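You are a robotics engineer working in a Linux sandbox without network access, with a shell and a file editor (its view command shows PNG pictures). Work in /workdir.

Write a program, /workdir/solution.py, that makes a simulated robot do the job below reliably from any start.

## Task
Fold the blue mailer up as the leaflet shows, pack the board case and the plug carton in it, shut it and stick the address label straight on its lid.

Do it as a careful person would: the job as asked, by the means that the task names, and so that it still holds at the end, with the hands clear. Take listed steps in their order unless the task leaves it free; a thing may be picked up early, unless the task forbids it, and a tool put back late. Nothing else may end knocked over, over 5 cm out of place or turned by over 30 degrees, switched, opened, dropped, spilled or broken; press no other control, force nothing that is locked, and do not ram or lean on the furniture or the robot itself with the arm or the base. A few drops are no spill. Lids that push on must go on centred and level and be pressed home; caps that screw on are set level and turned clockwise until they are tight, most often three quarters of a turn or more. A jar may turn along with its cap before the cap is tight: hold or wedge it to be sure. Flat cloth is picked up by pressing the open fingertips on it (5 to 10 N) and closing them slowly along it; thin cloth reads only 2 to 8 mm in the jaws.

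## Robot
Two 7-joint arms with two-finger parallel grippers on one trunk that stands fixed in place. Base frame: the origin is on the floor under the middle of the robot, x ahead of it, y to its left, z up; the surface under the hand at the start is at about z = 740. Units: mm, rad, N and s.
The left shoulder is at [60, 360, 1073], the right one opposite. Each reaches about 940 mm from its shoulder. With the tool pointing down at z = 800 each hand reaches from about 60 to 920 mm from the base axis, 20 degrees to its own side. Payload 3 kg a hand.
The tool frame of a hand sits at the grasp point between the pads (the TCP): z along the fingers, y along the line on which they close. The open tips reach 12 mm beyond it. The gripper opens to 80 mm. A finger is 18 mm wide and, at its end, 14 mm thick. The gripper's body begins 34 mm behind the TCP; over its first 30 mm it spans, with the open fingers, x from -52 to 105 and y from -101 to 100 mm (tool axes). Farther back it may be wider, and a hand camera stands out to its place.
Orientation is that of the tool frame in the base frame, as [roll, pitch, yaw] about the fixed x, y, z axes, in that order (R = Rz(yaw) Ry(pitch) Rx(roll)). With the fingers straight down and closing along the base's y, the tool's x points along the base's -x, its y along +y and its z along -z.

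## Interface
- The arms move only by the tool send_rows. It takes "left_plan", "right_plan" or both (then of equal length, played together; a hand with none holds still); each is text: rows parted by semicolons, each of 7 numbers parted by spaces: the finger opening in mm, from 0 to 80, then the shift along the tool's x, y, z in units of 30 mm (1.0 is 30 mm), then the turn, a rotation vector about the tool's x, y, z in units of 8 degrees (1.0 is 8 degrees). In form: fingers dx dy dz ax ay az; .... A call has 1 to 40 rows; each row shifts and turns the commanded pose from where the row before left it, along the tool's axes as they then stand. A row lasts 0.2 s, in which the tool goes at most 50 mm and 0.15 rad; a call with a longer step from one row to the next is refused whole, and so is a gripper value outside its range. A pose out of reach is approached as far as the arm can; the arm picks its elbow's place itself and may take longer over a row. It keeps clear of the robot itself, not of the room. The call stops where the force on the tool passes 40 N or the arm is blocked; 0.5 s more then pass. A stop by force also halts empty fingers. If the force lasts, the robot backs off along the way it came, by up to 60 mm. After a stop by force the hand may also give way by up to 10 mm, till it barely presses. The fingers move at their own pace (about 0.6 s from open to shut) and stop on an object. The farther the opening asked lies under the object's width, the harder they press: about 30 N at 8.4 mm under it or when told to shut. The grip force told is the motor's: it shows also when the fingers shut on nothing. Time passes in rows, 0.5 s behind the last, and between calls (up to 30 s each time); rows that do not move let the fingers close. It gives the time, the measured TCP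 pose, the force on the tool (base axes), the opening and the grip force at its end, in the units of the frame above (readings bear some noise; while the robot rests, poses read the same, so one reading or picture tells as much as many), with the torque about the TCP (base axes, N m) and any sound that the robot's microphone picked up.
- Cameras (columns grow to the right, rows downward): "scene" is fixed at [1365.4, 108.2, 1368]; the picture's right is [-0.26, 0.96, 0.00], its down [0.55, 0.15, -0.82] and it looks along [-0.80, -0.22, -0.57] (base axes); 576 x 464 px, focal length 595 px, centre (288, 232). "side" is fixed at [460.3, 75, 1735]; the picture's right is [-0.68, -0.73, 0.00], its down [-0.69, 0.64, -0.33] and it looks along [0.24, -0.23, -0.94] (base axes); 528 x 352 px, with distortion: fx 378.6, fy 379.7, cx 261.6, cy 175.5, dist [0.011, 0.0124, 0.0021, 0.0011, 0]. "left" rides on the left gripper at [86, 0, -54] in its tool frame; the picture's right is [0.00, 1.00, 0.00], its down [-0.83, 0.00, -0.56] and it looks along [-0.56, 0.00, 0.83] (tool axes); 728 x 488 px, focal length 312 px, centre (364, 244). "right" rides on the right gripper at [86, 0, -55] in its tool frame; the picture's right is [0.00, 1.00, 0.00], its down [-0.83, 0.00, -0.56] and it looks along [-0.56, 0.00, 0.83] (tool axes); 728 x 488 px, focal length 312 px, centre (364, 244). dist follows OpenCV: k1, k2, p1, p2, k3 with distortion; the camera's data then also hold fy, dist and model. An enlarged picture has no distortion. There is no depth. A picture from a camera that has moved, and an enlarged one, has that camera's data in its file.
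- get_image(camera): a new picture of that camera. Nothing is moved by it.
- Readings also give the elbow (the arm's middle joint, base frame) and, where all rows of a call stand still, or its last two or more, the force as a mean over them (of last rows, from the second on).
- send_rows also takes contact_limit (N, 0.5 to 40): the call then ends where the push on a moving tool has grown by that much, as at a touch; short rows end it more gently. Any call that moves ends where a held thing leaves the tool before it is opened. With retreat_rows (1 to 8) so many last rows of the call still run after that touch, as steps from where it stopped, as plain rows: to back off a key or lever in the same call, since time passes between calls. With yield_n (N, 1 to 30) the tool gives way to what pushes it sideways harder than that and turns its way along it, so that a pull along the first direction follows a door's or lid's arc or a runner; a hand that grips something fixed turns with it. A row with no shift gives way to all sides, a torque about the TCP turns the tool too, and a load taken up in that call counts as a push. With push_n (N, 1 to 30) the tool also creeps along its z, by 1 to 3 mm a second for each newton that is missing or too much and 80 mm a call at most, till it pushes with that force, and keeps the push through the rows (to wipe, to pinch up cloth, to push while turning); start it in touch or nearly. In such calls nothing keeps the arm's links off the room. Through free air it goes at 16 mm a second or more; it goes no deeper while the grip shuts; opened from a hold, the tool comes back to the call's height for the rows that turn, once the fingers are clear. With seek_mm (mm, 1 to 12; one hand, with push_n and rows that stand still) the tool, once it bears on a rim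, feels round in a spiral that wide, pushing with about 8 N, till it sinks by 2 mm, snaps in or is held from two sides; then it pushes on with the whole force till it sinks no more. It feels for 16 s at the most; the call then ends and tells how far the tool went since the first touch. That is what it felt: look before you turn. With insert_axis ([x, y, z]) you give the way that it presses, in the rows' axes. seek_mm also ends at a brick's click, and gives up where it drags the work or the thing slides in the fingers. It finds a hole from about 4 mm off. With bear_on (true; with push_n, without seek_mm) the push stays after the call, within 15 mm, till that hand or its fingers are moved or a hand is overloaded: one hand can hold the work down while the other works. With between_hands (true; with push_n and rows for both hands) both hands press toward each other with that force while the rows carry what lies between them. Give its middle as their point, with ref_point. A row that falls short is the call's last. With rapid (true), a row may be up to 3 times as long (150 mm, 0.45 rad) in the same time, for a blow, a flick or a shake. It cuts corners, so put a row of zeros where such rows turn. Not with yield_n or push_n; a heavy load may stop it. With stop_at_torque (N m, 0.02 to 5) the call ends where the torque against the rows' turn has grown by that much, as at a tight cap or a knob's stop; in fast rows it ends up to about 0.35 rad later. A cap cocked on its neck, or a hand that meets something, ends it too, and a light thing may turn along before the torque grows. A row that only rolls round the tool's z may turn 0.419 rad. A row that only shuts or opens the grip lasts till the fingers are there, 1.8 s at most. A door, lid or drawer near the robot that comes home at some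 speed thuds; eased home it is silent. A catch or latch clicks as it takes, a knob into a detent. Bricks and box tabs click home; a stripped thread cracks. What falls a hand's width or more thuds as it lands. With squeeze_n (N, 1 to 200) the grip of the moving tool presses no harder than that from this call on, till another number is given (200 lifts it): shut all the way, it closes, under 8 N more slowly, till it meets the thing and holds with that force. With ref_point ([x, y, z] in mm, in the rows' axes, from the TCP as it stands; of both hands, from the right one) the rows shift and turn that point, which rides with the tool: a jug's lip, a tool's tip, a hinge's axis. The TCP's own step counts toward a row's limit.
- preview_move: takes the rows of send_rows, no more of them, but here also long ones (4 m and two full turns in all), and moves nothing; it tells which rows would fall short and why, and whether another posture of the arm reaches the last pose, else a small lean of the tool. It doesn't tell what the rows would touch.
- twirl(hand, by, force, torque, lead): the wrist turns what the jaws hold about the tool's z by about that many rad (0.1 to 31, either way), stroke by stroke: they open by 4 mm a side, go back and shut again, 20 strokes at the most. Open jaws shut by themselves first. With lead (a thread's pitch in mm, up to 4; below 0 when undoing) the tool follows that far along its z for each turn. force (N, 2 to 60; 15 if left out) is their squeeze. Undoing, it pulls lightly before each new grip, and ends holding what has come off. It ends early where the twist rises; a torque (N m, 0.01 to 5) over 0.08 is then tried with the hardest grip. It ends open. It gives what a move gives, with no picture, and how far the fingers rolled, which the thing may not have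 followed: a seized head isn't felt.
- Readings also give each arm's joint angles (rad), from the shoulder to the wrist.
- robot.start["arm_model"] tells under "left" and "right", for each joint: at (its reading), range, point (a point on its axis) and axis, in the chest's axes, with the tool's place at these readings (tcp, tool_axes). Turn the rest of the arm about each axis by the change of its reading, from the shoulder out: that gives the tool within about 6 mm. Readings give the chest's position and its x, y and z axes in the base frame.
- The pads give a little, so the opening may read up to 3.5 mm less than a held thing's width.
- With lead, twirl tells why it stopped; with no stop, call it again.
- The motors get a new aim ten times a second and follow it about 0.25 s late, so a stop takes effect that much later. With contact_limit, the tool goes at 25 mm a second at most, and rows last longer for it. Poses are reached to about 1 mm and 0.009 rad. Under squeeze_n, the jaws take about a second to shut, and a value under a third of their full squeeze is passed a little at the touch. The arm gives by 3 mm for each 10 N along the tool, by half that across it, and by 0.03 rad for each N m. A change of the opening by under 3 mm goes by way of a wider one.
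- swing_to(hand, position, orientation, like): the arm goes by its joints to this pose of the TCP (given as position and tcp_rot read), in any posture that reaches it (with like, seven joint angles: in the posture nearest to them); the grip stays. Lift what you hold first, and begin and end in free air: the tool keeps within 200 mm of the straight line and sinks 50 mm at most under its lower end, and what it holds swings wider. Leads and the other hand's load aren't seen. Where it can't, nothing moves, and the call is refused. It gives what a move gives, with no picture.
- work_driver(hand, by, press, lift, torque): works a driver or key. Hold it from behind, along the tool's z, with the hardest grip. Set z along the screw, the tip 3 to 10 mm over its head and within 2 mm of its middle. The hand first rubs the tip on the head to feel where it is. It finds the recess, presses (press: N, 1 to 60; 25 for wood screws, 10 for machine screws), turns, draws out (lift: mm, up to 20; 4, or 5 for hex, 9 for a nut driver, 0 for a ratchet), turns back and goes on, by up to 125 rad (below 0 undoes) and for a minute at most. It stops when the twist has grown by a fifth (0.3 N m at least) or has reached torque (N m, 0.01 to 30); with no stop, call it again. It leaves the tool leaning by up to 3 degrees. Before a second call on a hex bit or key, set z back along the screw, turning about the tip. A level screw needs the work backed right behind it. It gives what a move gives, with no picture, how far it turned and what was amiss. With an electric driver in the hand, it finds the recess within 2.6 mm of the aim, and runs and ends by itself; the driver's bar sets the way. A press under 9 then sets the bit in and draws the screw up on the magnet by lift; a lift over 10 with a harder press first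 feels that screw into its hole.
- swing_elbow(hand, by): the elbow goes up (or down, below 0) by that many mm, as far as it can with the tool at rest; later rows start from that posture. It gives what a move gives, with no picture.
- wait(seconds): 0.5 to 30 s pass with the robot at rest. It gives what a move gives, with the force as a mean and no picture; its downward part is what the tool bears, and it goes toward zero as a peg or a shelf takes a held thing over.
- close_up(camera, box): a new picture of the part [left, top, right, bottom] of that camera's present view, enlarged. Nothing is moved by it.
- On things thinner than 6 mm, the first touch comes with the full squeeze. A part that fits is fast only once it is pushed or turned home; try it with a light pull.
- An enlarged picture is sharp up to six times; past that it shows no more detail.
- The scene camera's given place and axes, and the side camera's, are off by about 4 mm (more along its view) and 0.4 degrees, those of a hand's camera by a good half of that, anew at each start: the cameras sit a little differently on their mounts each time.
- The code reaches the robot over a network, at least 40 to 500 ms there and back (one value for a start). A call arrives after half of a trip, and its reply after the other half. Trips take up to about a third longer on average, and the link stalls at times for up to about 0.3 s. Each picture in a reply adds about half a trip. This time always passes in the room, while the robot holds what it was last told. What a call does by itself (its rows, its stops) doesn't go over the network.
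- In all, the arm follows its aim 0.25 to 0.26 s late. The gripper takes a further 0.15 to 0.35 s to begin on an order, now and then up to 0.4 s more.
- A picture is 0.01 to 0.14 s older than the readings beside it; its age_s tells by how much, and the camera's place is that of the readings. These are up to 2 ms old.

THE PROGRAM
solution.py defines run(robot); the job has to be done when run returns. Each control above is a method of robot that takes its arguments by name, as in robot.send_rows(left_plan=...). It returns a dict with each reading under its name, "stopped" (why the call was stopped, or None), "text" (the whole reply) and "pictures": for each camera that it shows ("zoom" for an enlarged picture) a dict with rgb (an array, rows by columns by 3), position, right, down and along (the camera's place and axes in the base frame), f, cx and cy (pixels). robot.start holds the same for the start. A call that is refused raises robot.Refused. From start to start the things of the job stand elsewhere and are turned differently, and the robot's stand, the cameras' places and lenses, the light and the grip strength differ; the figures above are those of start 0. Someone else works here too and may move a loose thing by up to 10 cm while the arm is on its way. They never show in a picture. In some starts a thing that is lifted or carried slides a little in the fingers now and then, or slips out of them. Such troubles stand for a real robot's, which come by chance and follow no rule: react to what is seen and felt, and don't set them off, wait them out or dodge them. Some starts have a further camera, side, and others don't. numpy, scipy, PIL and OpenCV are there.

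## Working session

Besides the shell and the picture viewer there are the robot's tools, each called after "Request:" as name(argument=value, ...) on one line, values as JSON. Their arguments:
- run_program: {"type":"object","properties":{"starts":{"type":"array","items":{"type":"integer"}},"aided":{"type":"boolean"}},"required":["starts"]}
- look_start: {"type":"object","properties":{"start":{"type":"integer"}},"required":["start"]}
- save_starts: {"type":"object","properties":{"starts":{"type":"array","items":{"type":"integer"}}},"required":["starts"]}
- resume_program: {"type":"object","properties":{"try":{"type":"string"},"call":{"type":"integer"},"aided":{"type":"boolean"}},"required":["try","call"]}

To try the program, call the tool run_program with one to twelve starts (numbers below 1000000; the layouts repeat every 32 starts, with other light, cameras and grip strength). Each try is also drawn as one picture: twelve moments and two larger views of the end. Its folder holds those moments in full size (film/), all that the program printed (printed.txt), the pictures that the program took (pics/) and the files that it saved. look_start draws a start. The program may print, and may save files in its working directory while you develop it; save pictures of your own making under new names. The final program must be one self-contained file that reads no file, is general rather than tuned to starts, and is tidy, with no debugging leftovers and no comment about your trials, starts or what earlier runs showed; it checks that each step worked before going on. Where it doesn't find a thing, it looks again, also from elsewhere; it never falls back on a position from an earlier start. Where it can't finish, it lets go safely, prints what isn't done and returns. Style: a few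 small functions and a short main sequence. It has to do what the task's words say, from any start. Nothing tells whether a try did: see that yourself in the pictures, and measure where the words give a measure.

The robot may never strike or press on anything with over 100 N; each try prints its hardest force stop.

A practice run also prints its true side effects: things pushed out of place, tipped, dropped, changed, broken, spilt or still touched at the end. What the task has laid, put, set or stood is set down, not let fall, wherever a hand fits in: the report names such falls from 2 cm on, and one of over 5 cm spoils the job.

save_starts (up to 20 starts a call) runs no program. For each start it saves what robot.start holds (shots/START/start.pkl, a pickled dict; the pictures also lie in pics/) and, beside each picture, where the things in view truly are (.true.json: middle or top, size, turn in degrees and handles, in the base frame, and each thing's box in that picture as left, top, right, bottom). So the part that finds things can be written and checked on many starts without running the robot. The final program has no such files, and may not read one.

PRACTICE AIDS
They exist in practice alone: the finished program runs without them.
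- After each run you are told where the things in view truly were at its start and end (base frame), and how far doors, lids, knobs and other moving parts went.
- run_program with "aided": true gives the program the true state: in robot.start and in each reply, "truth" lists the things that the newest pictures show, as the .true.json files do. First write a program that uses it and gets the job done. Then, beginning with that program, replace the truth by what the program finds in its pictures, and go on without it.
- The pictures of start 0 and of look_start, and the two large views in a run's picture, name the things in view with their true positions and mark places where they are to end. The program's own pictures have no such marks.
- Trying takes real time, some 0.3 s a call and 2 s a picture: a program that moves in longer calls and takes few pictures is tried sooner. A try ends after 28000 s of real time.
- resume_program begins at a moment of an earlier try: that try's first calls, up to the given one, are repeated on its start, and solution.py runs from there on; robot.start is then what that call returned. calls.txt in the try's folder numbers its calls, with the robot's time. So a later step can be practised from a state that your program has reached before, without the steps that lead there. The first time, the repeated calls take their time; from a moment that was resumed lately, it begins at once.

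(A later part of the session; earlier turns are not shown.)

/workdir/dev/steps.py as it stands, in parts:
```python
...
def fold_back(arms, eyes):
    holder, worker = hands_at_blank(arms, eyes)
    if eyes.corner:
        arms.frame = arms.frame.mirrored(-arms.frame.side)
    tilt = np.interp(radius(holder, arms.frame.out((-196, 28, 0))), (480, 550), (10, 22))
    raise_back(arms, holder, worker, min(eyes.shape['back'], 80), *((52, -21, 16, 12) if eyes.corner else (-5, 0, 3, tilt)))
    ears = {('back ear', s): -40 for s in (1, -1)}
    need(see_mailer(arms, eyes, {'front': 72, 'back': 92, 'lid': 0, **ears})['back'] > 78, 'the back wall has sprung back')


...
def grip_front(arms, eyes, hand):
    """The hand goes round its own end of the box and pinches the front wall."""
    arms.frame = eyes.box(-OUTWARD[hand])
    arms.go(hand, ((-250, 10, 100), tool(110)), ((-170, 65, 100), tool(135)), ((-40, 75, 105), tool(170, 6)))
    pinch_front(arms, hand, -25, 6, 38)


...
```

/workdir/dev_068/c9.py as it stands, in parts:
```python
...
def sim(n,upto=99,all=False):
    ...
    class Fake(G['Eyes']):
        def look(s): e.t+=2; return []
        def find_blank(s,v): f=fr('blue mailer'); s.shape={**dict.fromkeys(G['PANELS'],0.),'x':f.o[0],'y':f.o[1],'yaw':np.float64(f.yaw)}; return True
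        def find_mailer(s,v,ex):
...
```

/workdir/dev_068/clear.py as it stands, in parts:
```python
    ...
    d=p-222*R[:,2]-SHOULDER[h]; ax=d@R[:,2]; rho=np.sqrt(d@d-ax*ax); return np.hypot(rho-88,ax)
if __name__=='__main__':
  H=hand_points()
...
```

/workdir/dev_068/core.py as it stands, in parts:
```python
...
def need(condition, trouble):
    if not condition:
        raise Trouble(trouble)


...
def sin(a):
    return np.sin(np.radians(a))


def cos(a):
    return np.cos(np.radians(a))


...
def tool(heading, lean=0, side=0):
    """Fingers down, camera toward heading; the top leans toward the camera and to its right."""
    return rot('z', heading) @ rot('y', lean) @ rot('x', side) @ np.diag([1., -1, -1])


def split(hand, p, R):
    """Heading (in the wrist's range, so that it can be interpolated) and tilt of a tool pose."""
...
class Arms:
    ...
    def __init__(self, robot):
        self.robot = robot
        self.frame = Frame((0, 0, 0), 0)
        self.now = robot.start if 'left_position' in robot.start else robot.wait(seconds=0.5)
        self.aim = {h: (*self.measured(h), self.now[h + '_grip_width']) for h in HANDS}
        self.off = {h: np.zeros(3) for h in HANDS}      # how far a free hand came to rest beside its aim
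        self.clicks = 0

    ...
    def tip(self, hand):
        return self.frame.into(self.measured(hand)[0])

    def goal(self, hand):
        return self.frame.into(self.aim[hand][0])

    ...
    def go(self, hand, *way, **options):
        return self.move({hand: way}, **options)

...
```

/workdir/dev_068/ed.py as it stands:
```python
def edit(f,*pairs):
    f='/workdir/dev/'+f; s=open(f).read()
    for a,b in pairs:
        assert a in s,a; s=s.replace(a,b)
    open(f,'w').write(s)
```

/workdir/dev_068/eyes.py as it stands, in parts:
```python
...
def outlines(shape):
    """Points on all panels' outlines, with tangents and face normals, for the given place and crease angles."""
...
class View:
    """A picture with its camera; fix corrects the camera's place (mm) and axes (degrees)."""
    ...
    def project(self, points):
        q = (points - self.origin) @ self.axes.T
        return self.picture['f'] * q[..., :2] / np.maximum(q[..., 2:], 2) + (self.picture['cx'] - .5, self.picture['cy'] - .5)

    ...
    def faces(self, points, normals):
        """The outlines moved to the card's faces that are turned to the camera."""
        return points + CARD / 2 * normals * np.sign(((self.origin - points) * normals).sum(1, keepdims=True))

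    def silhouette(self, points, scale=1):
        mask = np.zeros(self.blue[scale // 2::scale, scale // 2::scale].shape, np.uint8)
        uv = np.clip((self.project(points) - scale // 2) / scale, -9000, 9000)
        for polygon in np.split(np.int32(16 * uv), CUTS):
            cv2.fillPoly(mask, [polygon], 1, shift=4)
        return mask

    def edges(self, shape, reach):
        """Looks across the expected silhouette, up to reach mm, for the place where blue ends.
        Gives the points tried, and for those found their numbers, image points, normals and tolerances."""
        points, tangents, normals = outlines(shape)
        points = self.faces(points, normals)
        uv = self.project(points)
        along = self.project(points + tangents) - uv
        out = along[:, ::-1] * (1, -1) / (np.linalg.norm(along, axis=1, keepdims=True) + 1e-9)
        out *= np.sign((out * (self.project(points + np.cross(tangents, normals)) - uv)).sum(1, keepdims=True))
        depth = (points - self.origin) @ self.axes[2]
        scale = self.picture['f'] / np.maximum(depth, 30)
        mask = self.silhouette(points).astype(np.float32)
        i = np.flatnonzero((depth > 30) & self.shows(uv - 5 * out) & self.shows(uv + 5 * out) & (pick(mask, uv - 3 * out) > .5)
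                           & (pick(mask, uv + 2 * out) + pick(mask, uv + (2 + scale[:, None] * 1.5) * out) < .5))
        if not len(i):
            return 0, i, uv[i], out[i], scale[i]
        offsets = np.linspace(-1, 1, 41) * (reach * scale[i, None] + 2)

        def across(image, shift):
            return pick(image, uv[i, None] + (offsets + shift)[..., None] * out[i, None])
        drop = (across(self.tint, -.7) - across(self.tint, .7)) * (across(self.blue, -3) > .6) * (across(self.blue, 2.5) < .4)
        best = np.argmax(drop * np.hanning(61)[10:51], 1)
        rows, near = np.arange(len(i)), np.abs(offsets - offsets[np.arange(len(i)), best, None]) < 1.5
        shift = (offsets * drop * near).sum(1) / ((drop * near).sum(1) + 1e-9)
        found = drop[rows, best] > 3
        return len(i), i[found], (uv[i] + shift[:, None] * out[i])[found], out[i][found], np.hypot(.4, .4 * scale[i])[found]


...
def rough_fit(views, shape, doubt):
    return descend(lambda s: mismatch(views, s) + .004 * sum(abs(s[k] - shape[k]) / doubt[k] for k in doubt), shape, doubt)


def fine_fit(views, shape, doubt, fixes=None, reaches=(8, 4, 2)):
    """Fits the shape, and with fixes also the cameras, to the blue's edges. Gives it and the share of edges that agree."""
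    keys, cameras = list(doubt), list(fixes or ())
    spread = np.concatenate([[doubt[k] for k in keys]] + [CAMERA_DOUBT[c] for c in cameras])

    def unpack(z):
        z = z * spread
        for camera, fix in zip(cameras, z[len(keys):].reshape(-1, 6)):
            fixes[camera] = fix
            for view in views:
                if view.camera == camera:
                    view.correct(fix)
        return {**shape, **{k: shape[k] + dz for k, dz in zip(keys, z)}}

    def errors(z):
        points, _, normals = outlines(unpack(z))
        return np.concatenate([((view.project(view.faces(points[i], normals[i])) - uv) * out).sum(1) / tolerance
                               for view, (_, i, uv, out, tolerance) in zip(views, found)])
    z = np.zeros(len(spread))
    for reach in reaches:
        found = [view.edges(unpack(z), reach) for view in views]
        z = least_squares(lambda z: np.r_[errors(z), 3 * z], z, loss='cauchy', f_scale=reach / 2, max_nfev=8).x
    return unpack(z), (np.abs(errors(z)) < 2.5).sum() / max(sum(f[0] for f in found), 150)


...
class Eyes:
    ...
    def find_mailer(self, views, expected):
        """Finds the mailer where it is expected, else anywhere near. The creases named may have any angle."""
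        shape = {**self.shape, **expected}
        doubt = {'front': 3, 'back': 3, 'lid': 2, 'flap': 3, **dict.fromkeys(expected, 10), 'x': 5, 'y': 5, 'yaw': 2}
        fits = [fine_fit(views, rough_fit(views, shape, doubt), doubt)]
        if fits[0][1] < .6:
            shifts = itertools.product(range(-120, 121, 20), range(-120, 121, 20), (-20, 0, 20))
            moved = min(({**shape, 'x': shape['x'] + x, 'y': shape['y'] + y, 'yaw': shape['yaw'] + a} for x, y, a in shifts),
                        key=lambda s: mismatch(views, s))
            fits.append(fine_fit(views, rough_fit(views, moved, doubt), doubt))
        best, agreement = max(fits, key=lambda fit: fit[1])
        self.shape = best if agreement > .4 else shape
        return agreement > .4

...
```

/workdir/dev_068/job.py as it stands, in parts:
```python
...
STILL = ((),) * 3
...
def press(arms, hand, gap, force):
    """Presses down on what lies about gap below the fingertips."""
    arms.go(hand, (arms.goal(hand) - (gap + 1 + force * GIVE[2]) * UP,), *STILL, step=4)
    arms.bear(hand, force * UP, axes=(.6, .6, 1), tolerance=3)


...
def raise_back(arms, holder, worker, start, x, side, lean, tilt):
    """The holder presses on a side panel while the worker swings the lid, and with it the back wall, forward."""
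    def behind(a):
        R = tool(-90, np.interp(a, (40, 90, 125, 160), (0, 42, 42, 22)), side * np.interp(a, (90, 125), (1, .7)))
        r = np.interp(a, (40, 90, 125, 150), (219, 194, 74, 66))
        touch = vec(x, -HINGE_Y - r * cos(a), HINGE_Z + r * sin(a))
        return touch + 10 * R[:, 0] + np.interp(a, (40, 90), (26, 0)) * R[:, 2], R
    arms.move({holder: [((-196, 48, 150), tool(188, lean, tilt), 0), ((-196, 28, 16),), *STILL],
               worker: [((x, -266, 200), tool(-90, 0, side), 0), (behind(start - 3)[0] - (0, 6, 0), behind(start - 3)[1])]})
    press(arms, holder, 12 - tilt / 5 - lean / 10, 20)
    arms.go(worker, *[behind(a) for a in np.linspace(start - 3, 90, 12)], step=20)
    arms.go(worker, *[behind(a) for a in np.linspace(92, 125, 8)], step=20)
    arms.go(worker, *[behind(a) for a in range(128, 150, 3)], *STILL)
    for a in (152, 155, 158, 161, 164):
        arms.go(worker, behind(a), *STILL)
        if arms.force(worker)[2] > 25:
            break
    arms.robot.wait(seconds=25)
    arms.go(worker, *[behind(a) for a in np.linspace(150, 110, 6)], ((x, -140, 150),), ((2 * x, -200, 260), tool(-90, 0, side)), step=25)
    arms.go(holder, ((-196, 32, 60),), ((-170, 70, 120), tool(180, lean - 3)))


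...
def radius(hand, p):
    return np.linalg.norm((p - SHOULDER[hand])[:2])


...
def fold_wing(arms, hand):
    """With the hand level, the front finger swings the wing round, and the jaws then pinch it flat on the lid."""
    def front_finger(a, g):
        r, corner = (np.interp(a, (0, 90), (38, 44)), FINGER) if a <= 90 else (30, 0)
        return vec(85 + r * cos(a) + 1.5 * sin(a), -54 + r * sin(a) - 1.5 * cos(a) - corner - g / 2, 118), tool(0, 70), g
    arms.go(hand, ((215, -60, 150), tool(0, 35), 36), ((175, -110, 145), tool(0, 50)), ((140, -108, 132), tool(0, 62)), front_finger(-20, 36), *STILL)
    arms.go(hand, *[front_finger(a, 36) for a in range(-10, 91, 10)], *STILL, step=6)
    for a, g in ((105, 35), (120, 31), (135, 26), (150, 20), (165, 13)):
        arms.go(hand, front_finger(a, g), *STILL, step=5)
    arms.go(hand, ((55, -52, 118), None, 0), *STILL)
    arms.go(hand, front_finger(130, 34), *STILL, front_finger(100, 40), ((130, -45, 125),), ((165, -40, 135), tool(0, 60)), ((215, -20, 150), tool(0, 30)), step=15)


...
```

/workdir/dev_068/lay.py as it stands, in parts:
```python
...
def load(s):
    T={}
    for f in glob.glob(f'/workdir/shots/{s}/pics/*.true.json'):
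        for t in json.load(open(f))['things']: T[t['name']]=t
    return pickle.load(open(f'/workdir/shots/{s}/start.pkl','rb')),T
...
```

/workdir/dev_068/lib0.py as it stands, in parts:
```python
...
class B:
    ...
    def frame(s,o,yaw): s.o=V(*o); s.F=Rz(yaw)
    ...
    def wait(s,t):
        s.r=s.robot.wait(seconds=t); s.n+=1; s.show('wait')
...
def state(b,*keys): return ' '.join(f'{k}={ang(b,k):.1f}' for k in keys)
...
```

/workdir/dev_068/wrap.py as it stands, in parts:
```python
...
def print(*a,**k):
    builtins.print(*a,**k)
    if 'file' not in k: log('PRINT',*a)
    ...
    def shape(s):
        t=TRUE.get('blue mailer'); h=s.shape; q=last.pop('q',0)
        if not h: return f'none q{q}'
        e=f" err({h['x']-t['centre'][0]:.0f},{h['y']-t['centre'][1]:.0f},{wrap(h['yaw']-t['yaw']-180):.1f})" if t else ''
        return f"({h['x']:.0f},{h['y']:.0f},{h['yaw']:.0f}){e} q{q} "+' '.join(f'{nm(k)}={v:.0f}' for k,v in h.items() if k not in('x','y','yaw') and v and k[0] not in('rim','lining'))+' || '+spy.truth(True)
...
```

```bash
cd /workdir && sed -i "s/    tilt = np.interp(radius(holder, arms.frame.out((-196, 28, 0))), (480, 550), (10, 22))/    tilt = np.interp(np.linalg.norm(eyes.label.o - arms.frame.out((-196, 28, 0))), (175, 230), (22, 10)); print('RAD', round(np.interp(radius(holder, arms.frame.out((-196, 28, 0))), (480, 550), (10, 22))), round(tilt), round(np.linalg.norm(eyes.label.o - arms.frame.out((-196, 28, 0)))))/" dev/steps.py
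C=c10 dev/em $(seq 0 31) >/dev/null; for n in $(seq 0 31); do echo "$n $(grep -h 'RAD\|fold_back' /tmp/em_$n.txt | tr '\n' ' ')"; done | cut -c1-220; cp /tmp/steps_keep.py dev/steps.py
```

```text
0 RAD 21 22 167 
1 RAD 10 10 251 
2 RAD 21 22 124 
3 RAD 10 10 277 
4 RAD 11 10 234 
5 RAD 22 22 165 
6 RAD 12 10 279 
7 RAD 16 13 215 
8 RAD 12 15 205 
9 RAD 22 11 225 
10 RAD 14 10 263 
11 RAD 14 21 179 
12 RAD 10 10 280 
13 RAD 10 10 302   fold_back raise_back: cardh=-15(r.cam#36) 
14 RAD 22 10 458 
15 RAD 22 22 128 
16 RAD 22 22 115   fold_back raise_back: label=9(l.palm#30) 
17 RAD 19 22 169 
18 RAD 22 10 444 
19 RAD 10 10 283 
20 RAD 15 17 197 
21 RAD 13 10 242 
22 RAD 16 18 193 
23 RAD 10 14 213 
24 RAD 22 22 121 
25 RAD 22 22 124 
26 RAD 15 22 137 
27 RAD 21 10 458 
28 RAD 10 22 166 
29 RAD 10 10 249 
30 RAD 12 22 151   fold_back raise_back: joint=9(lq6#32) leaflet=8(r.cam#29) card=-20(l.wrist#33) cardh=-14(l.cam#33) 
31 RAD 22 22 117 
```

```bash
cd /workdir && cat dev/x0.py | head -30; cat dev/wrap.py | cut -c1-200 | head -60; ls runs/068_start117/*.pkl | tr '\n' ' '
```

```text
def restore(robot,path,side=None):
    spy=Spy(robot); instrument(spy); a=Arms(spy); e=Eyes(spy); d=pickle.load(open('/workdir/runs/'+path,'rb'))
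    F=lambda f:f and Frame(*f)
    e.shape,e.fixes,e.table,e.label=d['shape'],d['fixes'],F(d['table']),F(d['label']); e.corner=int(abs(wrap(e.table.yaw))>22)
    a.frame=F(d['frame']); a.frame=a.frame.mirrored(side or a.frame.side)
    return a,e,d
def fine(a,keys): a.robot.get_image(camera='scene'); log('FINE',' '.join(f"{k}={TRUE[k]['now']:.2f}" for k in keys if k in TRUE), TRUE['blue mailer']['centre'])

import builtins, traceback
def print(*a,**k):
    builtins.print(*a,**k)
    if 'file' not in k: log('PRINT',*a)
def nm(k): return k if isinstance(k,str) else k[0].replace(' ear','E')+('+' if k[1]>0 else '-')
def instrument(spy):
    o0,o1,o2,o3,o4=Arms.__init__,Eyes.find_mailer,Eyes.find,Eyes.find_blank,fine_fit
    last={}
    def ff(*a,**k):
        r=o4(*a,**k); last.setdefault('q',[]).append(round(float(r[1]),2)); return r
    globals()['fine_fit']=ff
    def init(s,r): o0(s,r); spy.arms=s
    def shape(s):
        t=TRUE.get('blue mailer'); h=s.shape; q=last.pop('q',0)
        if not h: return f'none q{q}'
        e=f" err({h['x']-t['centre'][0]:.0f},{h['y']-t['centre'][1]:.0f},{wrap(h['yaw']-t['yaw']-180):.1f})" if t else ''
        return f"({h['x']:.0f},{h['y']:.0f},{h['yaw']:.0f}){e} q{q} "+' '.join(f'{nm(k)}={v:.0f}' for k,v in h.items() if k not in('x','y','yaw') and v and k[0] not in('rim','lining'))+' || '+spy.trut
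    def fm(s,v,ex): t=time.process_time(); r=o1(s,v,ex); log(f'SEE mailer {r} cpu{time.process_time()-t:.0f}',shape(s)); return r
    def fb(s,v): t=time.process_time(); r=o3(s,v); log(f'SEE blank {r} cpu{time.process_time()-t:.0f}',shape(s)); return r
    def fi(s,v,name,near,within,ground=WOOD):
        t0=time.process_time(); ms=[match(w,name,near+PRINTS[name][0]*UP,within,ground) for w in v]; t=TRUE.get(name); f=max(ms,key=lambda m:m[0])[1]
        e=f" err({f.o[0]-t['centre'][0]:.0f},{f.o[1]-t['centre'][1]:.0f},{wrap(f.yaw-t['yaw'],180):.1f})" if t else ''
        log(f'SEE {name} cpu{time.process_time()-t0:.0f} ({f.o[0]:.0f},{f.o[1]:.0f},{f.yaw:.0f}){e}',[round(float(m[0]),2) for m in ms])
        om=globals()['match']; it=iter(ms); globals()['match']=lambda *a:next(it)
        try: return o2(s,v,name,near,within,ground)
        finally: globals()['match']=om
    Arms.__init__,Eyes.find_mailer,Eyes.find,Eyes.find_blank=init,fm,fi,fb
    def wrapstep(i,f):
        def job(arms,eyes,*d):
            log(f'STEP {i} {f.__name__}{d} call {spy.n} t{arms.now["time"]:.0f}',f'table {eyes.table.o[:2]} {eyes.table.yaw:.0f}' if i==1 else '')
            fr=lambda f:f and (f.o,f.yaw,f.side)
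            pickle.dump(dict(step=i,shape=eyes.shape,fixes=eyes.fixes,table=fr(eyes.table),label=fr(eyes.label),frame=fr(arms.frame),aim=arms.aim,off=arms.off),open(f'state{spy.n}.pkl','wb'))
            try: f(arms,eyes,*d)
            except (Trouble,spy.Refused): raise
            except Exception: log(traceback.format_exc()); raise
        return job
    globals()['STEPS']=tuple((n,wrapstep(i,f),*d) for i,(n,f,*d) in enumerate(STEPS))
real_run=run
def run(robot):
    spy=Spy(robot); instrument(spy); real_run(spy); snap_end(spy)
def snap_end(spy):
    spy.get_image(camera='scene'); log('END',spy.truth(True))
runs/068_start117/state0.pkl runs/068_start117/state120.pkl runs/068_start117/state153.pkl runs/068_start117/state17.pkl runs/068_start117/state185.pkl runs/068_start117/state222.pkl runs/068_start117/state236.pkl runs/068_start117/state286.pkl runs/068_start117/state342.pkl runs/068_start117/state400.pkl runs/068_start117/state432.pkl runs/068_start117/state465.pkl runs/068_start117/state497.pkl runs/068_start117/state62.pkl runs/068_start117/state80.pkl 
```

```bash
cd /workdir && for f in core eyes job steps; do cmp dev/$f.py dev_068/$f.py && echo same $f; done; cat > /tmp/v1.py <<'E'
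import json,pickle,sys
from PIL import Image
exec(open('/workdir/dev/core.py').read()+open('/workdir/dev/eyes.py').read())
def views(run,n,fixes):
    out=[]
    for j,c in enumerate(('scene','left','right')):
        p=f'/workdir/runs/{run}/pics/{n+j:03d}_{c}'; d=json.load(open(p+'.json')); d['rgb']=np.array(Image.open(p+'.png').convert('RGB')); d['position']=np.array(d['position']); out.append(View(c,d,fixes[c]))
    return out
def counts(V,shape):
    pts,_,nr=outlines(shape); r=[]
    for v in V:
        n,i,uv,out,tol=v.edges(shape,2); e=((v.project(v.faces(pts[i],nr[i]))-uv)*out).sum(1)/tol
        dr=v.silhouette(pts,5)>0
        r.append((int((abs(e)<2.5).sum()),n,round((dr&v.small).sum()/max(dr.sum(),1),2),round((dr&v.small).sum()/max(v.small.sum(),1),2)))
    return r
if __name__=='__main__':
    run='068_start117'; d=pickle.load(open(f'/workdir/runs/{run}/state400.pkl','rb'))
    for n in (387,403,412,416,421,429,433,444,448,453):
        V=views(run,n,d['fixes']); doubt={'front':3,'back':3,'lid':2,'flap':3,'x':5,'y':5,'yaw':2}
        s0={**d['shape'],**({('wing',1):0} if n<400 else {})}
        s,q=fine_fit(V,rough_fit(V,s0,doubt),doubt); print(n,round(q,2),[round(float(s[k]),1) for k in('x','y','yaw')],str(counts(V,s)).replace('np.float64',''))
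E
python3 /tmp/v1.py
```

```text
same core
same eyes
same job
same steps
387 0.46 [614.7, 6.3, -271.0] [(140, 312, (0.41), (0.97)), (22, 23, (0.95), (1.0)), (24, 77, (0.73), (1.0))]
403 0.75 [614.3, 6.1, -269.1] [(225, 304, (0.65), (0.99)), (184, 206, (0.82), (0.99)), (104, 178, (0.73), (1.0))]
412 0.32 [612.5, 7.7, -268.5] [(75, 311, (0.11), (0.96)), (31, 78, (0.71), (1.0)), (73, 176, (0.6), (1.0))]
416 0.36 [612.4, 8.0, -268.4] [(69, 310, (0.12), (0.86)), (30, 78, (0.72), (1.0)), (121, 224, (0.46), (1.0))]
421 0.39 [612.2, 8.0, -268.6] [(61, 310, (0.12), (0.86)), (32, 82, (0.71), (1.0)), (195, 340, (0.38), (0.73))]
429 0.34 [612.4, 8.0, -268.5] [(33, 299, (0.07), (0.91)), (57, 142, (0.72), (0.99)), (121, 178, (0.72), (1.0))]
433 0.74 [614.1, 8.0, -268.5] [(213, 316, (0.64), (0.97)), (186, 211, (0.74), (0.97)), (165, 233, (0.6), (1.0))]
444 0.26 [611.7, 22.3, -268.3] [(61, 310, (0.08), (0.96)), (5, 60, (0.58), (1.0)), (74, 173, (0.58), (1.0))]
448 0.3 [613.4, 23.3, -269.2] [(58, 310, (0.09), (0.84)), (0, 58, (0.59), (0.99)), (121, 228, (0.43), (1.0))]
453 0.33 [611.5, 22.0, -268.3] [(51, 308, (0.08), (0.81)), (6, 63, (0.58), (1.0)), (185, 331, (0.37), (0.73))]
```

```bash
cd /workdir && cat > /tmp/v2.py <<'E'
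import glob,os,re
src=open('/tmp/v1.py').read().split("if __name__")[0]; exec(src)
rng=np.random.default_rng(0)
def meas(c):
    c=np.array(c); a=c[:,0].sum()
    return a/max(c[:,1].sum(),150), a/max((c[:,1]*np.minimum(1,2*c[:,2])).sum(),150), a/max((c[:,1]*c[:,2]).sum(),150)
P,N=[],[]
for run in sys.argv[1:]:
    calls=[int(l.split()[0]) for l in open(f'/workdir/runs/{run}/calls.txt') if 'get_image' in l]
    pics=sorted(int(os.path.basename(p).split('_')[0]) for p in glob.glob(f'/workdir/runs/{run}/pics/*.png') if not os.path.basename(p).startswith('000'))
    m=dict(zip(calls,pics))
    for f in glob.glob(f'/workdir/runs/{run}/state*.pkl'):
        k=int(re.findall(r'state(\d+)',f)[0]); d=pickle.load(open(f,'rb'))
        if k not in m or d['step']<2: continue
        try: V=views(run,m[k]-2,d['fixes'])
        except Exception as e: continue
        P.append(meas(counts(V,d['shape'])))
        doubt={'front':3,'back':3,'lid':2,'flap':3,'x':5,'y':5,'yaw':2}
        a=rng.uniform(0,360); r=rng.uniform(20,100); s0={**d['shape']}; s0['x']+=r*cos(a); s0['y']+=r*sin(a); s0['yaw']+=rng.choice([0,0,20,-20,90])
        for s in (fine_fit(V,s0,doubt)[0],fine_fit(V,rough_fit(V,s0,doubt),doubt)[0]):
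            e=np.hypot(s['x']-d['shape']['x'],s['y']-d['shape']['y'])
            if e>8 or abs(s['yaw']-d['shape']['yaw'])>6: N.append(meas(counts(V,s)))
np.set_printoptions(precision=2,suppress=True)
print(len(P),np.percentile(P,[0,2,10,50],axis=0).T); print(len(N),np.percentile(N,[50,90,98,100],axis=0).T)
E
export OMP_NUM_THREADS=1 OPENBLAS_NUM_THREADS=1; (python3 /tmp/v2.py $(ls runs | grep ^067_) > /tmp/o1.txt &  python3 /tmp/v2.py $(ls runs | grep ^068_ | grep -v 126) > /tmp/o2.txt; wait); cat /tmp/o1.txt /tmp/o2.txt; grep -h "SEE mailer" runs/06[78]*/log.txt | grep -o "q\[[^]]*\]" | python3 -c "
import sys,numpy as np
q=[max(eval(l[1:])) for l in sys.stdin]; print(len(q),np.histogram(q,np.arange(.1,1.01,.05))[0])"; grep -c "SEE mailer False" runs/06[78]*/log.txt | grep -v :0
```

```text
134 [[0.51 0.53 0.6  0.78]
 [0.51 0.55 0.6  0.78]
 [0.73 0.75 0.83 1.  ]]
164 [[0.1  0.32 0.42 0.56]
 [0.1  0.33 0.52 0.56]
 [0.16 0.5  0.79 0.85]]
96 [[0.4  0.42 0.49 0.73]
 [0.48 0.51 0.56 0.74]
 [0.59 0.7  0.78 0.94]]
114 [[0.07 0.21 0.34 0.38]
 [0.1  0.25 0.34 0.38]
 [0.17 0.39 0.58 0.62]]
641 [ 0  0  1  7 13 13 22 22 30 53 54 68 66 88 85 84 32  3]
runs/067_start103/log.txt:1
runs/068_start117/log.txt:19
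runs/068_start123/log.txt:8
runs/068_start126/log.txt:1
runs/068_start145/log.txt:1
```

```bash
cd /workdir; grep -n "SEE mailer False\|^STEP\|^PRINT" runs/068_start123/log.txt | cut -c1-200 | tail -22; grep -B1 -A2 "SEE mailer False" runs/068_start145/log.txt runs/067_start103/log.txt | grep "SEE" | cut -c1-330; for s in 148 154 123 145 152 105 110 114; do echo $s tucks $(grep -c "tuck_flap" runs/068_start$s/log.txt) $(grep -h "^PRINT" runs/068_start$s/log.txt | cut -c7-90) $(grep "^STEP" runs/068_start$s/log.txt | awk '{print $NF}' | tr '\n' ' '); done
```

```text
1:STEP 0 survey() call 0 t0 
21:STEP 1 fold_front() call 16 t21 table [271.3 303.8] 45
65:STEP 2 fold_back() call 57 t134 
86:STEP 3 turn_ears_in(1,) call 76 t204 
98:SEE mailer False cpu1 (505,375,55) err(1,4,0.0) q[0.34, 0.34] front=76 back=94 lid=2 flap=2 backE+=-29 backE-=-25 || B=90 F=89 L=1 T=1 ebl=-30 ebr=-28
127:SEE mailer False cpu1 (505,370,55) err(2,-3,0.2) q[0.33, 0.33] front=90 back=86 lid=1 flap=2 frontE+=90 backE+=87 backE-=-25 || B=82 F=90 T=1 ebl=88 ebr=-28 efl=86
134:STEP 4 roll_side(1,) call 119 t312 
168:SEE mailer False cpu1 (503,371,55) err(0,-1,0.1) q[0.35, 0.35] front=108 back=82 lid=-0 flap=4 frontE+=90 backE+=90 side+=90 backE-=-25 || B=86 F=90 Il=93 Ir=1 Ol=90 Or=1 T=1 Tl=87 Tr=1 ebl=90 ebr
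181:STEP 5 turn_ears_in(-1,) call 162 t408 
191:SEE mailer False cpu1 (483,325,-73) err(-1,-2,0.0) q[0.33, 0.33] front=86 back=87 lid=-1 flap=3 frontE+=90 backE+=90 side+=91 backE-=-25 || B=86 F=90 Il=93 Ir=1 Ol=90 T=1 Tl=86 Tr=1 ebl=90 ebr=-27
226:STEP 6 roll_side(-1,) call 203 t521 
259:SEE mailer False cpu1 (484,329,-72) err(0,-0,0.7) q[0.38, 0.14] front=146 back=91 lid=2 flap=2 frontE+=90 backE+=90 side+=91 frontE-=90 backE-=90 side-=90 || B=91 F=90 Il=93 Ir=92 Ol=90 Or=90 T=1 
272:STEP 7 turn_round() call 245 t614 
282:SEE mailer False cpu1 (568,332,15) err(-3,1,0.0) q[0.39, 0.39] front=98 back=88 lid=4 flap=-1 frontE+=90 backE+=90 side+=91 frontE-=90 backE-=90 side-=84 || B=91 F=90 Il=93 Ir=92 Ol=90 Or=90 T=1 T
289:STEP 8 pack('board case', -29, 54) call 259 t647 
298:SEE mailer False cpu1 (571,332,15) err(0,1,-0.2) q[0.4, 0.4] front=191 back=89 lid=4 flap=3 frontE+=90 backE+=90 side+=91 frontE-=90 backE-=90 side-=84 || B=91 F=90 Il=93 Ir=92 Ol=90 Or=90 T=1 Tl=
349:STEP 9 pack('plug carton', 37, 40) call 310 t750 
358:SEE mailer False cpu1 (478,305,96) err(1,-0,-0.8) q[0.27, 0.27] front=91 back=90 lid=2 flap=-1 frontE+=90 backE+=90 side+=91 frontE-=90 backE-=90 side-=84 || B=91 F=90 Il=93 Ir=91 Ol=90 Or=90 T=1 
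396:STEP 10 turn_wings_in() call 349 t818 
455:STEP 11 shut_lid() call 403 t945 
527:STEP 12 stick_label() call 470 t1095 
587:PRINT The mailer is packed, shut and labelled.
runs/068_start145/log.txt:SEE mailer False cpu1 (553,-42,-270) err(0,1,-0.2) q[0.31, 0.31] front=93 back=90 lid=2 flap=0 frontE+=90 backE+=90 side+=90 frontE-=90 backE-=90 side-=90 || B=91 F=91 Il=92 Ir=90 Ol=90 Or=90 Tl=88 Tr=89 ebl=90 ebr=90 efl=90 efr=90 wr=-1
runs/067_start103/log.txt:SEE mailer False cpu1 (567,-42,-270) err(0,-1,-0.2) q[0.34, 0.34] front=91 back=90 lid=1 flap=2 frontE+=90 backE+=90 side+=91 frontE-=90 backE-=90 side-=91 || B=91 F=90 Il=91 Ir=87 Ol=90 Or=90 Tl=88 Tr=92 ebl=90 ebr=90 efl=90 efr=90 wr=-1
148 tucks 11 Trouble in packing the plug carton: the plug carton has slipped out of the fingers The mailer is packed, shut and labelled. t0 -0 t154 t218 t320 t398 t480 t556 t596 t682 t773 t827 t939 t1067
154 tucks 22 The mailer is packed, shut and labelled. t0 0 t139 t206 t313 t398 t485 t560 t602 t692 t806 t920 t1078
123 tucks 11 The mailer is packed, shut and labelled. t0 45 t134 t204 t312 t408 t521 t614 t647 t750 t818 t945 t1095
145 tucks 11 The mailer is packed, shut and labelled. t0 -0 t132 t196 t292 t363 t442 t510 t550 t630 t730 t847 t967
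152 tucks 11 The mailer is packed, shut and labelled. t0 -0 t124 t182 t274 t341 t414 t478 t514 t586 t665 t763 t878
105 tucks 11 The mailer is packed, shut and labelled. t0 0 t108 t168 t256 t320 t390 t455 t490 t535 t625 t719 t828
110 tucks 11 The mailer is packed, shut and labelled. t0 46 t125 t194 t277 t362 t465 t544 t564 t673 t750 t867 t1013
114 tucks 11 The mailer is packed, shut and labelled. t0 46 t111 t176 t248 t333 t420 t491 t509 t577 t617 t715 t834
```

```bash
cd /workdir/dev && cat > /tmp/e1.py <<'E'
from ed import edit
edit('eyes.py',
("""    def edges(self, shape, reach):
""", """    def weight(self, shape):
        \"\"\"A view counts less where an arm hides most of the shape.\"\"\"
        drawn = self.silhouette(outlines(shape)[0], 5) > 0
        return min(1, 2 * (drawn & self.small).sum() / max(drawn.sum(), 1))

    def edges(self, shape, reach):
"""),
("""    return unpack(z), (np.abs(errors(z)) < 2.5).sum() / max(sum(f[0] for f in found), 150)
""", """    tried = sum(f[0] * view.weight(unpack(z)) for view, f in zip(views, found))
    return unpack(z), (np.abs(errors(z)) < 2.5).sum() / max(tried, 150)
"""),
("""        shape = {**self.shape, **expected}
""", """        shape = {**self.shape, **expected}
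        shape['front'] = min(shape['front'], 90)
"""))
edit('steps.py',
("""    tilt = np.interp(radius(holder, arms.frame.out((-196, 28, 0))), (480, 550), (10, 22))
    raise_back(arms, holder, worker, min(eyes.shape['back'], 80), *((52, -21, 16, 12) if eyes.corner else (-5, 0, 3, tilt)))
""", """    to_feeder = np.linalg.norm(eyes.label.o - arms.frame.out((-196, 28, 0)))
    tilt = np.interp(to_feeder, (175, 230), (22, 11))       # keeps the holder's palm off the feeder
    raise_back(arms, holder, worker, min(eyes.shape['back'], 80), *((52, -21, 16) if eyes.corner else (-5, 0, 3)), tilt)
"""),
("""    arms.go(hand, ((-250, 10, 100), tool(110)), ((-170, 65, 100), tool(135)), ((-40, 75, 105), tool(170, 6)))
""", """    if np.linalg.norm(arms.goal(hand)[:2] - (-25, 66)) > 40:
        arms.go(hand, ((-250, 10, 100), tool(110)), ((-170, 65, 100), tool(135)), ((-40, 75, 105), tool(170, 6)))
"""))
edit('job.py',
("""    press(arms, holder, 12 - tilt / 5 - lean / 10, 20)
""", """    press(arms, holder, 12 - tilt / 5 - lean / 10, 20)
    need(arms.tip(holder)[2] < 6 + tilt / 5 + lean / 10, 'the fingertips do not reach the blank')
"""),
("""    arms.go(hand, ((55, -52, 118), None, 0), *STILL)
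""", """    arms.go(hand, ((55, -52, 118), None, 0), *STILL)
    arms.robot.wait(seconds=2)
"""))
E
PYTHONPATH=$PYTHONPATH:. python3 /tmp/e1.py && cd .. && W=1500 dev/em 30 21 1 12 14 | grep -o "== [0-9]* t[0-9]*\|fold_back [^)]*)[^t]*\|TROUBLE.*" ; ./mk dbg; cp -r dev dev_069
```

```text
== 30 t1189
fold_back raise_back: joint=9(lq6#32) leafle
== 21 t1077
== 1 t1047
== 12 t1041
== 14 t1159
```

Request:
run_program(starts=[190,181,171,172,175,176,185,191,164,165,170,187], aided=true)

```text
start 190: the program ran to its end; ended at 910 s after 483 calls; force stops 1, the hardest at 40 N; side effects: none; picture: runs/069_start190/film.png
truly, at the start (base frame, mm): blue mailer middle [576.0, -63.0, 741.0], turned 71.0 degrees; board case middle [801.0, -239.0, 748.0], turned 57.0 degrees; blue mailer inside top [572.0, -61.0, 743.0], turned 71.0 degrees; plug carton middle [841.0, -60.0, 748.0], turned 152.0 degrees; address label middle [401.0, -195.0, 815.0], turned 163.0 degrees; leaflet middle [645.0, -433.0, 873.0], turned 180.0 degrees; blue mailer right lid wing middle [448.0, 92.0, 741.0], turned to 0.0 degrees (shut 90.0, open 0.0); blue mailer right back ear middle [534.0, 74.0, 741.0], turned to 0.0 degrees (shut 90.0, open 0.0); blue mailer lid middle [415.0, -6.0, 741.0], turned to -0.0 degrees (shut 90.0, open 0.0); blue mailer back wall middle [495.0, -34.0, 741.0], turned to -0.0 degrees (shut 90.0, open 0.0); blue mailer right outer wall middle [617.0, 54.0, 741.0], turned to -0.0 degrees (shut 90.0, open 0.0); blue mailer right wall top middle [627.0, 85.0, 741.0], turned to -0.0 degrees (shut 90.0, open 0.0); blue mailer tuck flap middle [339.0, 20.0, 741.0], turned to -0.0 degrees (shut 90.0, open 0.0); blue mailer right inner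 wall middle [638.0, 115.0, 741.0], turned to -0.0 degrees (shut 90.0, open 0.0); blue mailer left lid wing middle [380.0, -104.0, 741.0], turned to 0.0 degrees (shut 90.0, open 0.0); blue mailer left back ear middle [458.0, -143.0, 741.0], turned to 0.0 degrees (shut 90.0, open 0.0)
truly, at the end (base frame, mm): blue mailer middle [603.0, 7.0, 741.0], turned -90.0 degrees; board case middle [603.0, -29.0, 751.0], turned 1.0 degrees; blue mailer inside top [607.0, 7.0, 743.0], turned -90.0 degrees; plug carton middle [601.0, 43.0, 751.0], turned -180.0 degrees; address label middle [610.0, -15.0, 800.0], turned -90.0 degrees; blue mailer left wall top middle [603.0, 98.0, 801.0], turned to 87.5 degrees (shut 90.0, open 0.0); blue mailer left outer wall middle [603.0, 101.0, 771.0], turned to 89.5 degrees (shut 90.0, open 0.0); blue mailer left front ear middle [572.0, 97.0, 769.0], turned to 89.5 degrees (shut 90.0, open 0.0); blue mailer left inner wall middle [603.0, 94.0, 772.0], turned to 91.8 degrees (shut 90.0, open 0.0); blue mailer left lid wing middle [607.0, 86.0, 777.0], turned to 99.3 degrees (shut 90.0, open 0.0); blue mailer left back ear middle [636.0, 97.0, 771.0], turned to 89.5 degrees (shut 90.0, open 0.0); blue mailer right wall top middle [602.0, -83.0, 801.0], turned to 89.5 degrees (shut 90.0, open 0.0); blue mailer right outer wall middle [602.0, -86.0, 771.0], turned to 89.5 degrees (shut 90.0, open 0.0); blue mailer right back ear middle [635.0, -83.0, 771.0], turned to 89.5 degrees (shut 90.0, open 0.0); blue mailer right inner wall middle [602.0, -79.0, 772.0], turned to 89.8 degrees (shut 90.0, open 0.0); blue mailer right lid wing middle [607.0, -71.0, 777.0], turned to 99.3 degrees (shut 90.0, open 0.0)
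truly, parts that move: blue mailer right lid wing turns from 90 (shut) to 0 (open) degrees: 0 at the start, -1.4 to 172 on the way, 99.3 at the end; blue mailer right back ear turns from 90 (shut) to 0 (open) degrees: 0 at the start, -73.6 to 150.5 on the way, 89.5 at the end; blue mailer lid turns from 90 (shut) to 0 (open) degrees: -0 at the start, -6.2 to 95 on the way, 94.9 at the end; blue mailer back wall turns from 90 (shut) to 0 (open) degrees: -0 at the start, -0 to 160.8 on the way, 87.5 at the end; blue mailer right outer wall turns from 90 (shut) to 0 (open) degrees: -0 at the start, -0 to 90.4 on the way, 89.5 at the end; blue mailer right wall top turns from 90 (shut) to 0 (open) degrees: -0 at the start, -0 to 99.1 on the way, 89.5 at the end; blue mailer tuck flap turns from 90 (shut) to 0 (open) degrees: -0 at the start, -0 to 115.4 on the way, 84.3 at the end; blue mailer right inner wall turns from 90 (shut) to 0 (open) degrees: -0 at the start, -0 to 111.4 on the way, 89.8 at the end
The mailer is packed, shut and labelled.

start 181: the program ran to its end; ended at 1110 s after 496 calls; force stops 0; side effects: none; picture: runs/069_start181/film.png
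truly, at the start (base frame, mm): blue mailer middle [644.0, 23.0, 741.0], turned -179.0 degrees; board case middle [871.0, -253.0, 748.0], turned -155.0 degrees; blue mailer inside top [644.0, 19.0, 743.0], turned -179.0 degrees; plug carton middle [886.0, -96.0, 748.0], turned 28.0 degrees; address label middle [410.0, -192.0, 815.0], turned -177.0 degrees; label feeder middle [413.0, -233.0, 777.0], turned -177.0 degrees; blue mailer tuck flap middle [648.0, -229.0, 741.0], turned to -0.0 degrees (shut 90.0, open 0.0); blue mailer right lid wing middle [543.0, -151.0, 741.0], turned to 0.0 degrees (shut 90.0, open 0.0); leaflet middle [695.0, -433.0, 873.0], turned 180.0 degrees; blue mailer lid middle [647.0, -148.0, 741.0], turned to -0.0 degrees (shut 90.0, open 0.0); blue mailer right back ear middle [530.0, -64.0, 741.0], turned to 0.0 degrees (shut 90.0, open 0.0); blue mailer front wall middle [642.0, 108.0, 741.0], turned to -0.0 degrees (shut 90.0, open 0.0); blue mailer right front ear middle [527.0, 105.0, 741.0], turned to -0.0 degrees (shut 90.0, open 0.0); blue mailer back wall middle [645.0, -64.0, 741.0], turned to -0.0 degrees (shut 90.0, open 0.0); blue mailer left lid wing middle [751.0, -147.0, 741.0], turned to 0.0 degrees (shut 90.0, open 0.0); blue mailer right outer wall middle [521.0, 20.0, 741.0], turned to -0.0 degrees (shut 90.0, open 0.0)
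truly, at the end (base frame, mm): blue mailer middle [608.0, 3.0, 741.0], turned -89.0 degrees; board case middle [609.0, -34.0, 751.0], turned -178.0 degrees; blue mailer inside top [612.0, 3.0, 743.0], turned -89.0 degrees; plug carton middle [606.0, 40.0, 751.0], turned 1.0 degrees; address label middle [613.0, -19.0, 800.0], turned -88.0 degrees; blue mailer left wall top middle [606.0, 93.0, 800.0], turned to 90.5 degrees (shut 90.0, open 0.0); blue mailer left outer wall middle [606.0, 96.0, 771.0], turned to 89.5 degrees (shut 90.0, open 0.0); blue mailer left front ear middle [575.0, 92.0, 769.0], turned to 89.5 degrees (shut 90.0, open 0.0); blue mailer left inner wall middle [606.0, 89.0, 771.0], turned to 88.8 degrees (shut 90.0, open 0.0); blue mailer left lid wing middle [609.0, 81.0, 777.0], turned to 100.1 degrees (shut 90.0, open 0.0); blue mailer left back ear middle [638.0, 94.0, 770.0], turned to 89.5 degrees (shut 90.0, open 0.0); blue mailer right wall top middle [610.0, -87.0, 801.0], turned to 84.6 degrees (shut 90.0, open 0.0); blue mailer right outer wall middle [610.0, -91.0, 771.0], turned to 89.5 degrees (shut 90.0, open 0.0); blue mailer right back ear middle [643.0, -87.0, 770.0], turned to 89.5 degrees (shut 90.0, open 0.0); blue mailer right inner wall middle [610.0, -84.0, 772.0], turned to 94.6 degrees (shut 90.0, open 0.0); blue mailer right lid wing middle [613.0, -75.0, 777.0], turned to 100.0 degrees (shut 90.0, open 0.0)
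truly, parts that move: blue mailer tuck flap turns from 90 (shut) to 0 (open) degrees: -0 at the start, -0 to 116 on the way, 85.3 at the end; blue mailer right lid wing turns from 90 (shut) to 0 (open) degrees: 0 at the start, -1.9 to 172 on the way, 100 at the end; blue mailer lid turns from 90 (shut) to 0 (open) degrees: -0 at the start, -5.4 to 95.5 on the way, 94 at the end; blue mailer right back ear turns from 90 (shut) to 0 (open) degrees: 0 at the start, -73.2 to 151 on the way, 89.5 at the end; blue mailer front wall turns from 90 (shut) to 0 (open) degrees: -0 at the start, -0.4 to 144.7 on the way, 90.8 at the end; blue mailer right front ear turns from 90 (shut) to 0 (open) degrees: -0 at the start, -23.4 to 161.7 on the way, 89.5 at the end; blue mailer back wall turns from 90 (shut) to 0 (open) degrees: -0 at the start, -0 to 160.7 on the way, 88.4 at the end; blue mailer left lid wing turns from 90 (shut) to 0 (open) degrees: 0 at the start, 0 to 172 on the way, 100.1 at the end
The mailer is packed, shut and labelled.

start 171: the program ran to its end; ended at 893 s after 476 calls; force stops 0; side effects: none; picture: runs/069_start171/film.png
truly, at the start (base frame, mm): blue mailer middle [575.0, -16.0, 741.0], turned -168.0 degrees; board case middle [774.0, -243.0, 748.0], turned -176.0 degrees; blue mailer inside top [576.0, -20.0, 743.0], turned -168.0 degrees; plug carton middle [791.0, -90.0, 748.0], turned -20.0 degrees; address label middle [365.0, -208.0, 815.0], turned -166.0 degrees; blue mailer left front ear middle [670.0, 90.0, 741.0], turned to -0.0 degrees (shut 90.0, open 0.0); leaflet middle [645.0, -433.0, 873.0], turned 180.0 degrees; label feeder middle [375.0, -248.0, 777.0], turned -166.0 degrees; blue mailer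 front wall middle [557.0, 67.0, 741.0], turned to 0.0 degrees (shut 90.0, open 0.0); blue mailer right lid wing middle [510.0, -206.0, 741.0], turned to 0.0 degrees (shut 90.0, open 0.0); blue mailer left outer wall middle [695.0, 9.0, 741.0], turned to -0.0 degrees (shut 90.0, open 0.0); blue mailer left wall top middle [728.0, 16.0, 741.0], turned to 0.0 degrees (shut 90.0, open 0.0); blue mailer tuck flap middle [628.0, -262.0, 741.0], turned to -0.0 degrees (shut 90.0, open 0.0); blue mailer left inner wall middle [759.0, 23.0, 741.0], turned to 0.0 degrees (shut 90.0, open 0.0); blue mailer lid middle [611.0, -183.0, 741.0], turned to -0.0 degrees (shut 90.0, open 0.0); blue mailer right back ear middle [481.0, -123.0, 741.0], turned to 0.0 degrees (shut 90.0, open 0.0)
truly, at the end (base frame, mm): blue mailer middle [566.0, 1.0, 741.0], turned -89.0 degrees; board case middle [567.0, -30.0, 751.0], turned -179.0 degrees; blue mailer inside top [570.0, 1.0, 743.0], turned -89.0 degrees; plug carton middle [565.0, 37.0, 751.0], turned 2.0 degrees; address label middle [568.0, -19.0, 800.0], turned -89.0 degrees; blue mailer left wall top middle [564.0, 91.0, 801.0], turned to 88.5 degrees (shut 90.0, open 0.0); blue mailer left outer wall middle [564.0, 95.0, 771.0], turned to 89.5 degrees (shut 90.0, open 0.0); blue mailer left front ear middle [532.0, 91.0, 769.0], turned to 89.5 degrees (shut 90.0, open 0.0); blue mailer left inner wall middle [564.0, 88.0, 772.0], turned to 90.8 degrees (shut 90.0, open 0.0); blue mailer left lid wing middle [566.0, 80.0, 777.0], turned to 99.4 degrees (shut 90.0, open 0.0); blue mailer left back ear middle [595.0, 92.0, 770.0], turned to 89.5 degrees (shut 90.0, open 0.0); blue mailer right wall top middle [567.0, -89.0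, 800.0], turned to 91.5 degrees (shut 90.0, open 0.0); blue mailer right outer wall middle [567.0, -92.0, 771.0], turned to 89.5 degrees (shut 90.0, open 0.0); blue mailer right back ear middle [599.0, -88.0, 770.0], turned to 89.5 degrees (shut 90.0, open 0.0); blue mailer right inner wall middle [567.0, -85.0, 771.0], turned to 87.9 degrees (shut 90.0, open 0.0); blue mailer right lid wing middle [569.0, -77.0, 777.0], turned to 99.0 degrees (shut 90.0, open 0.0)
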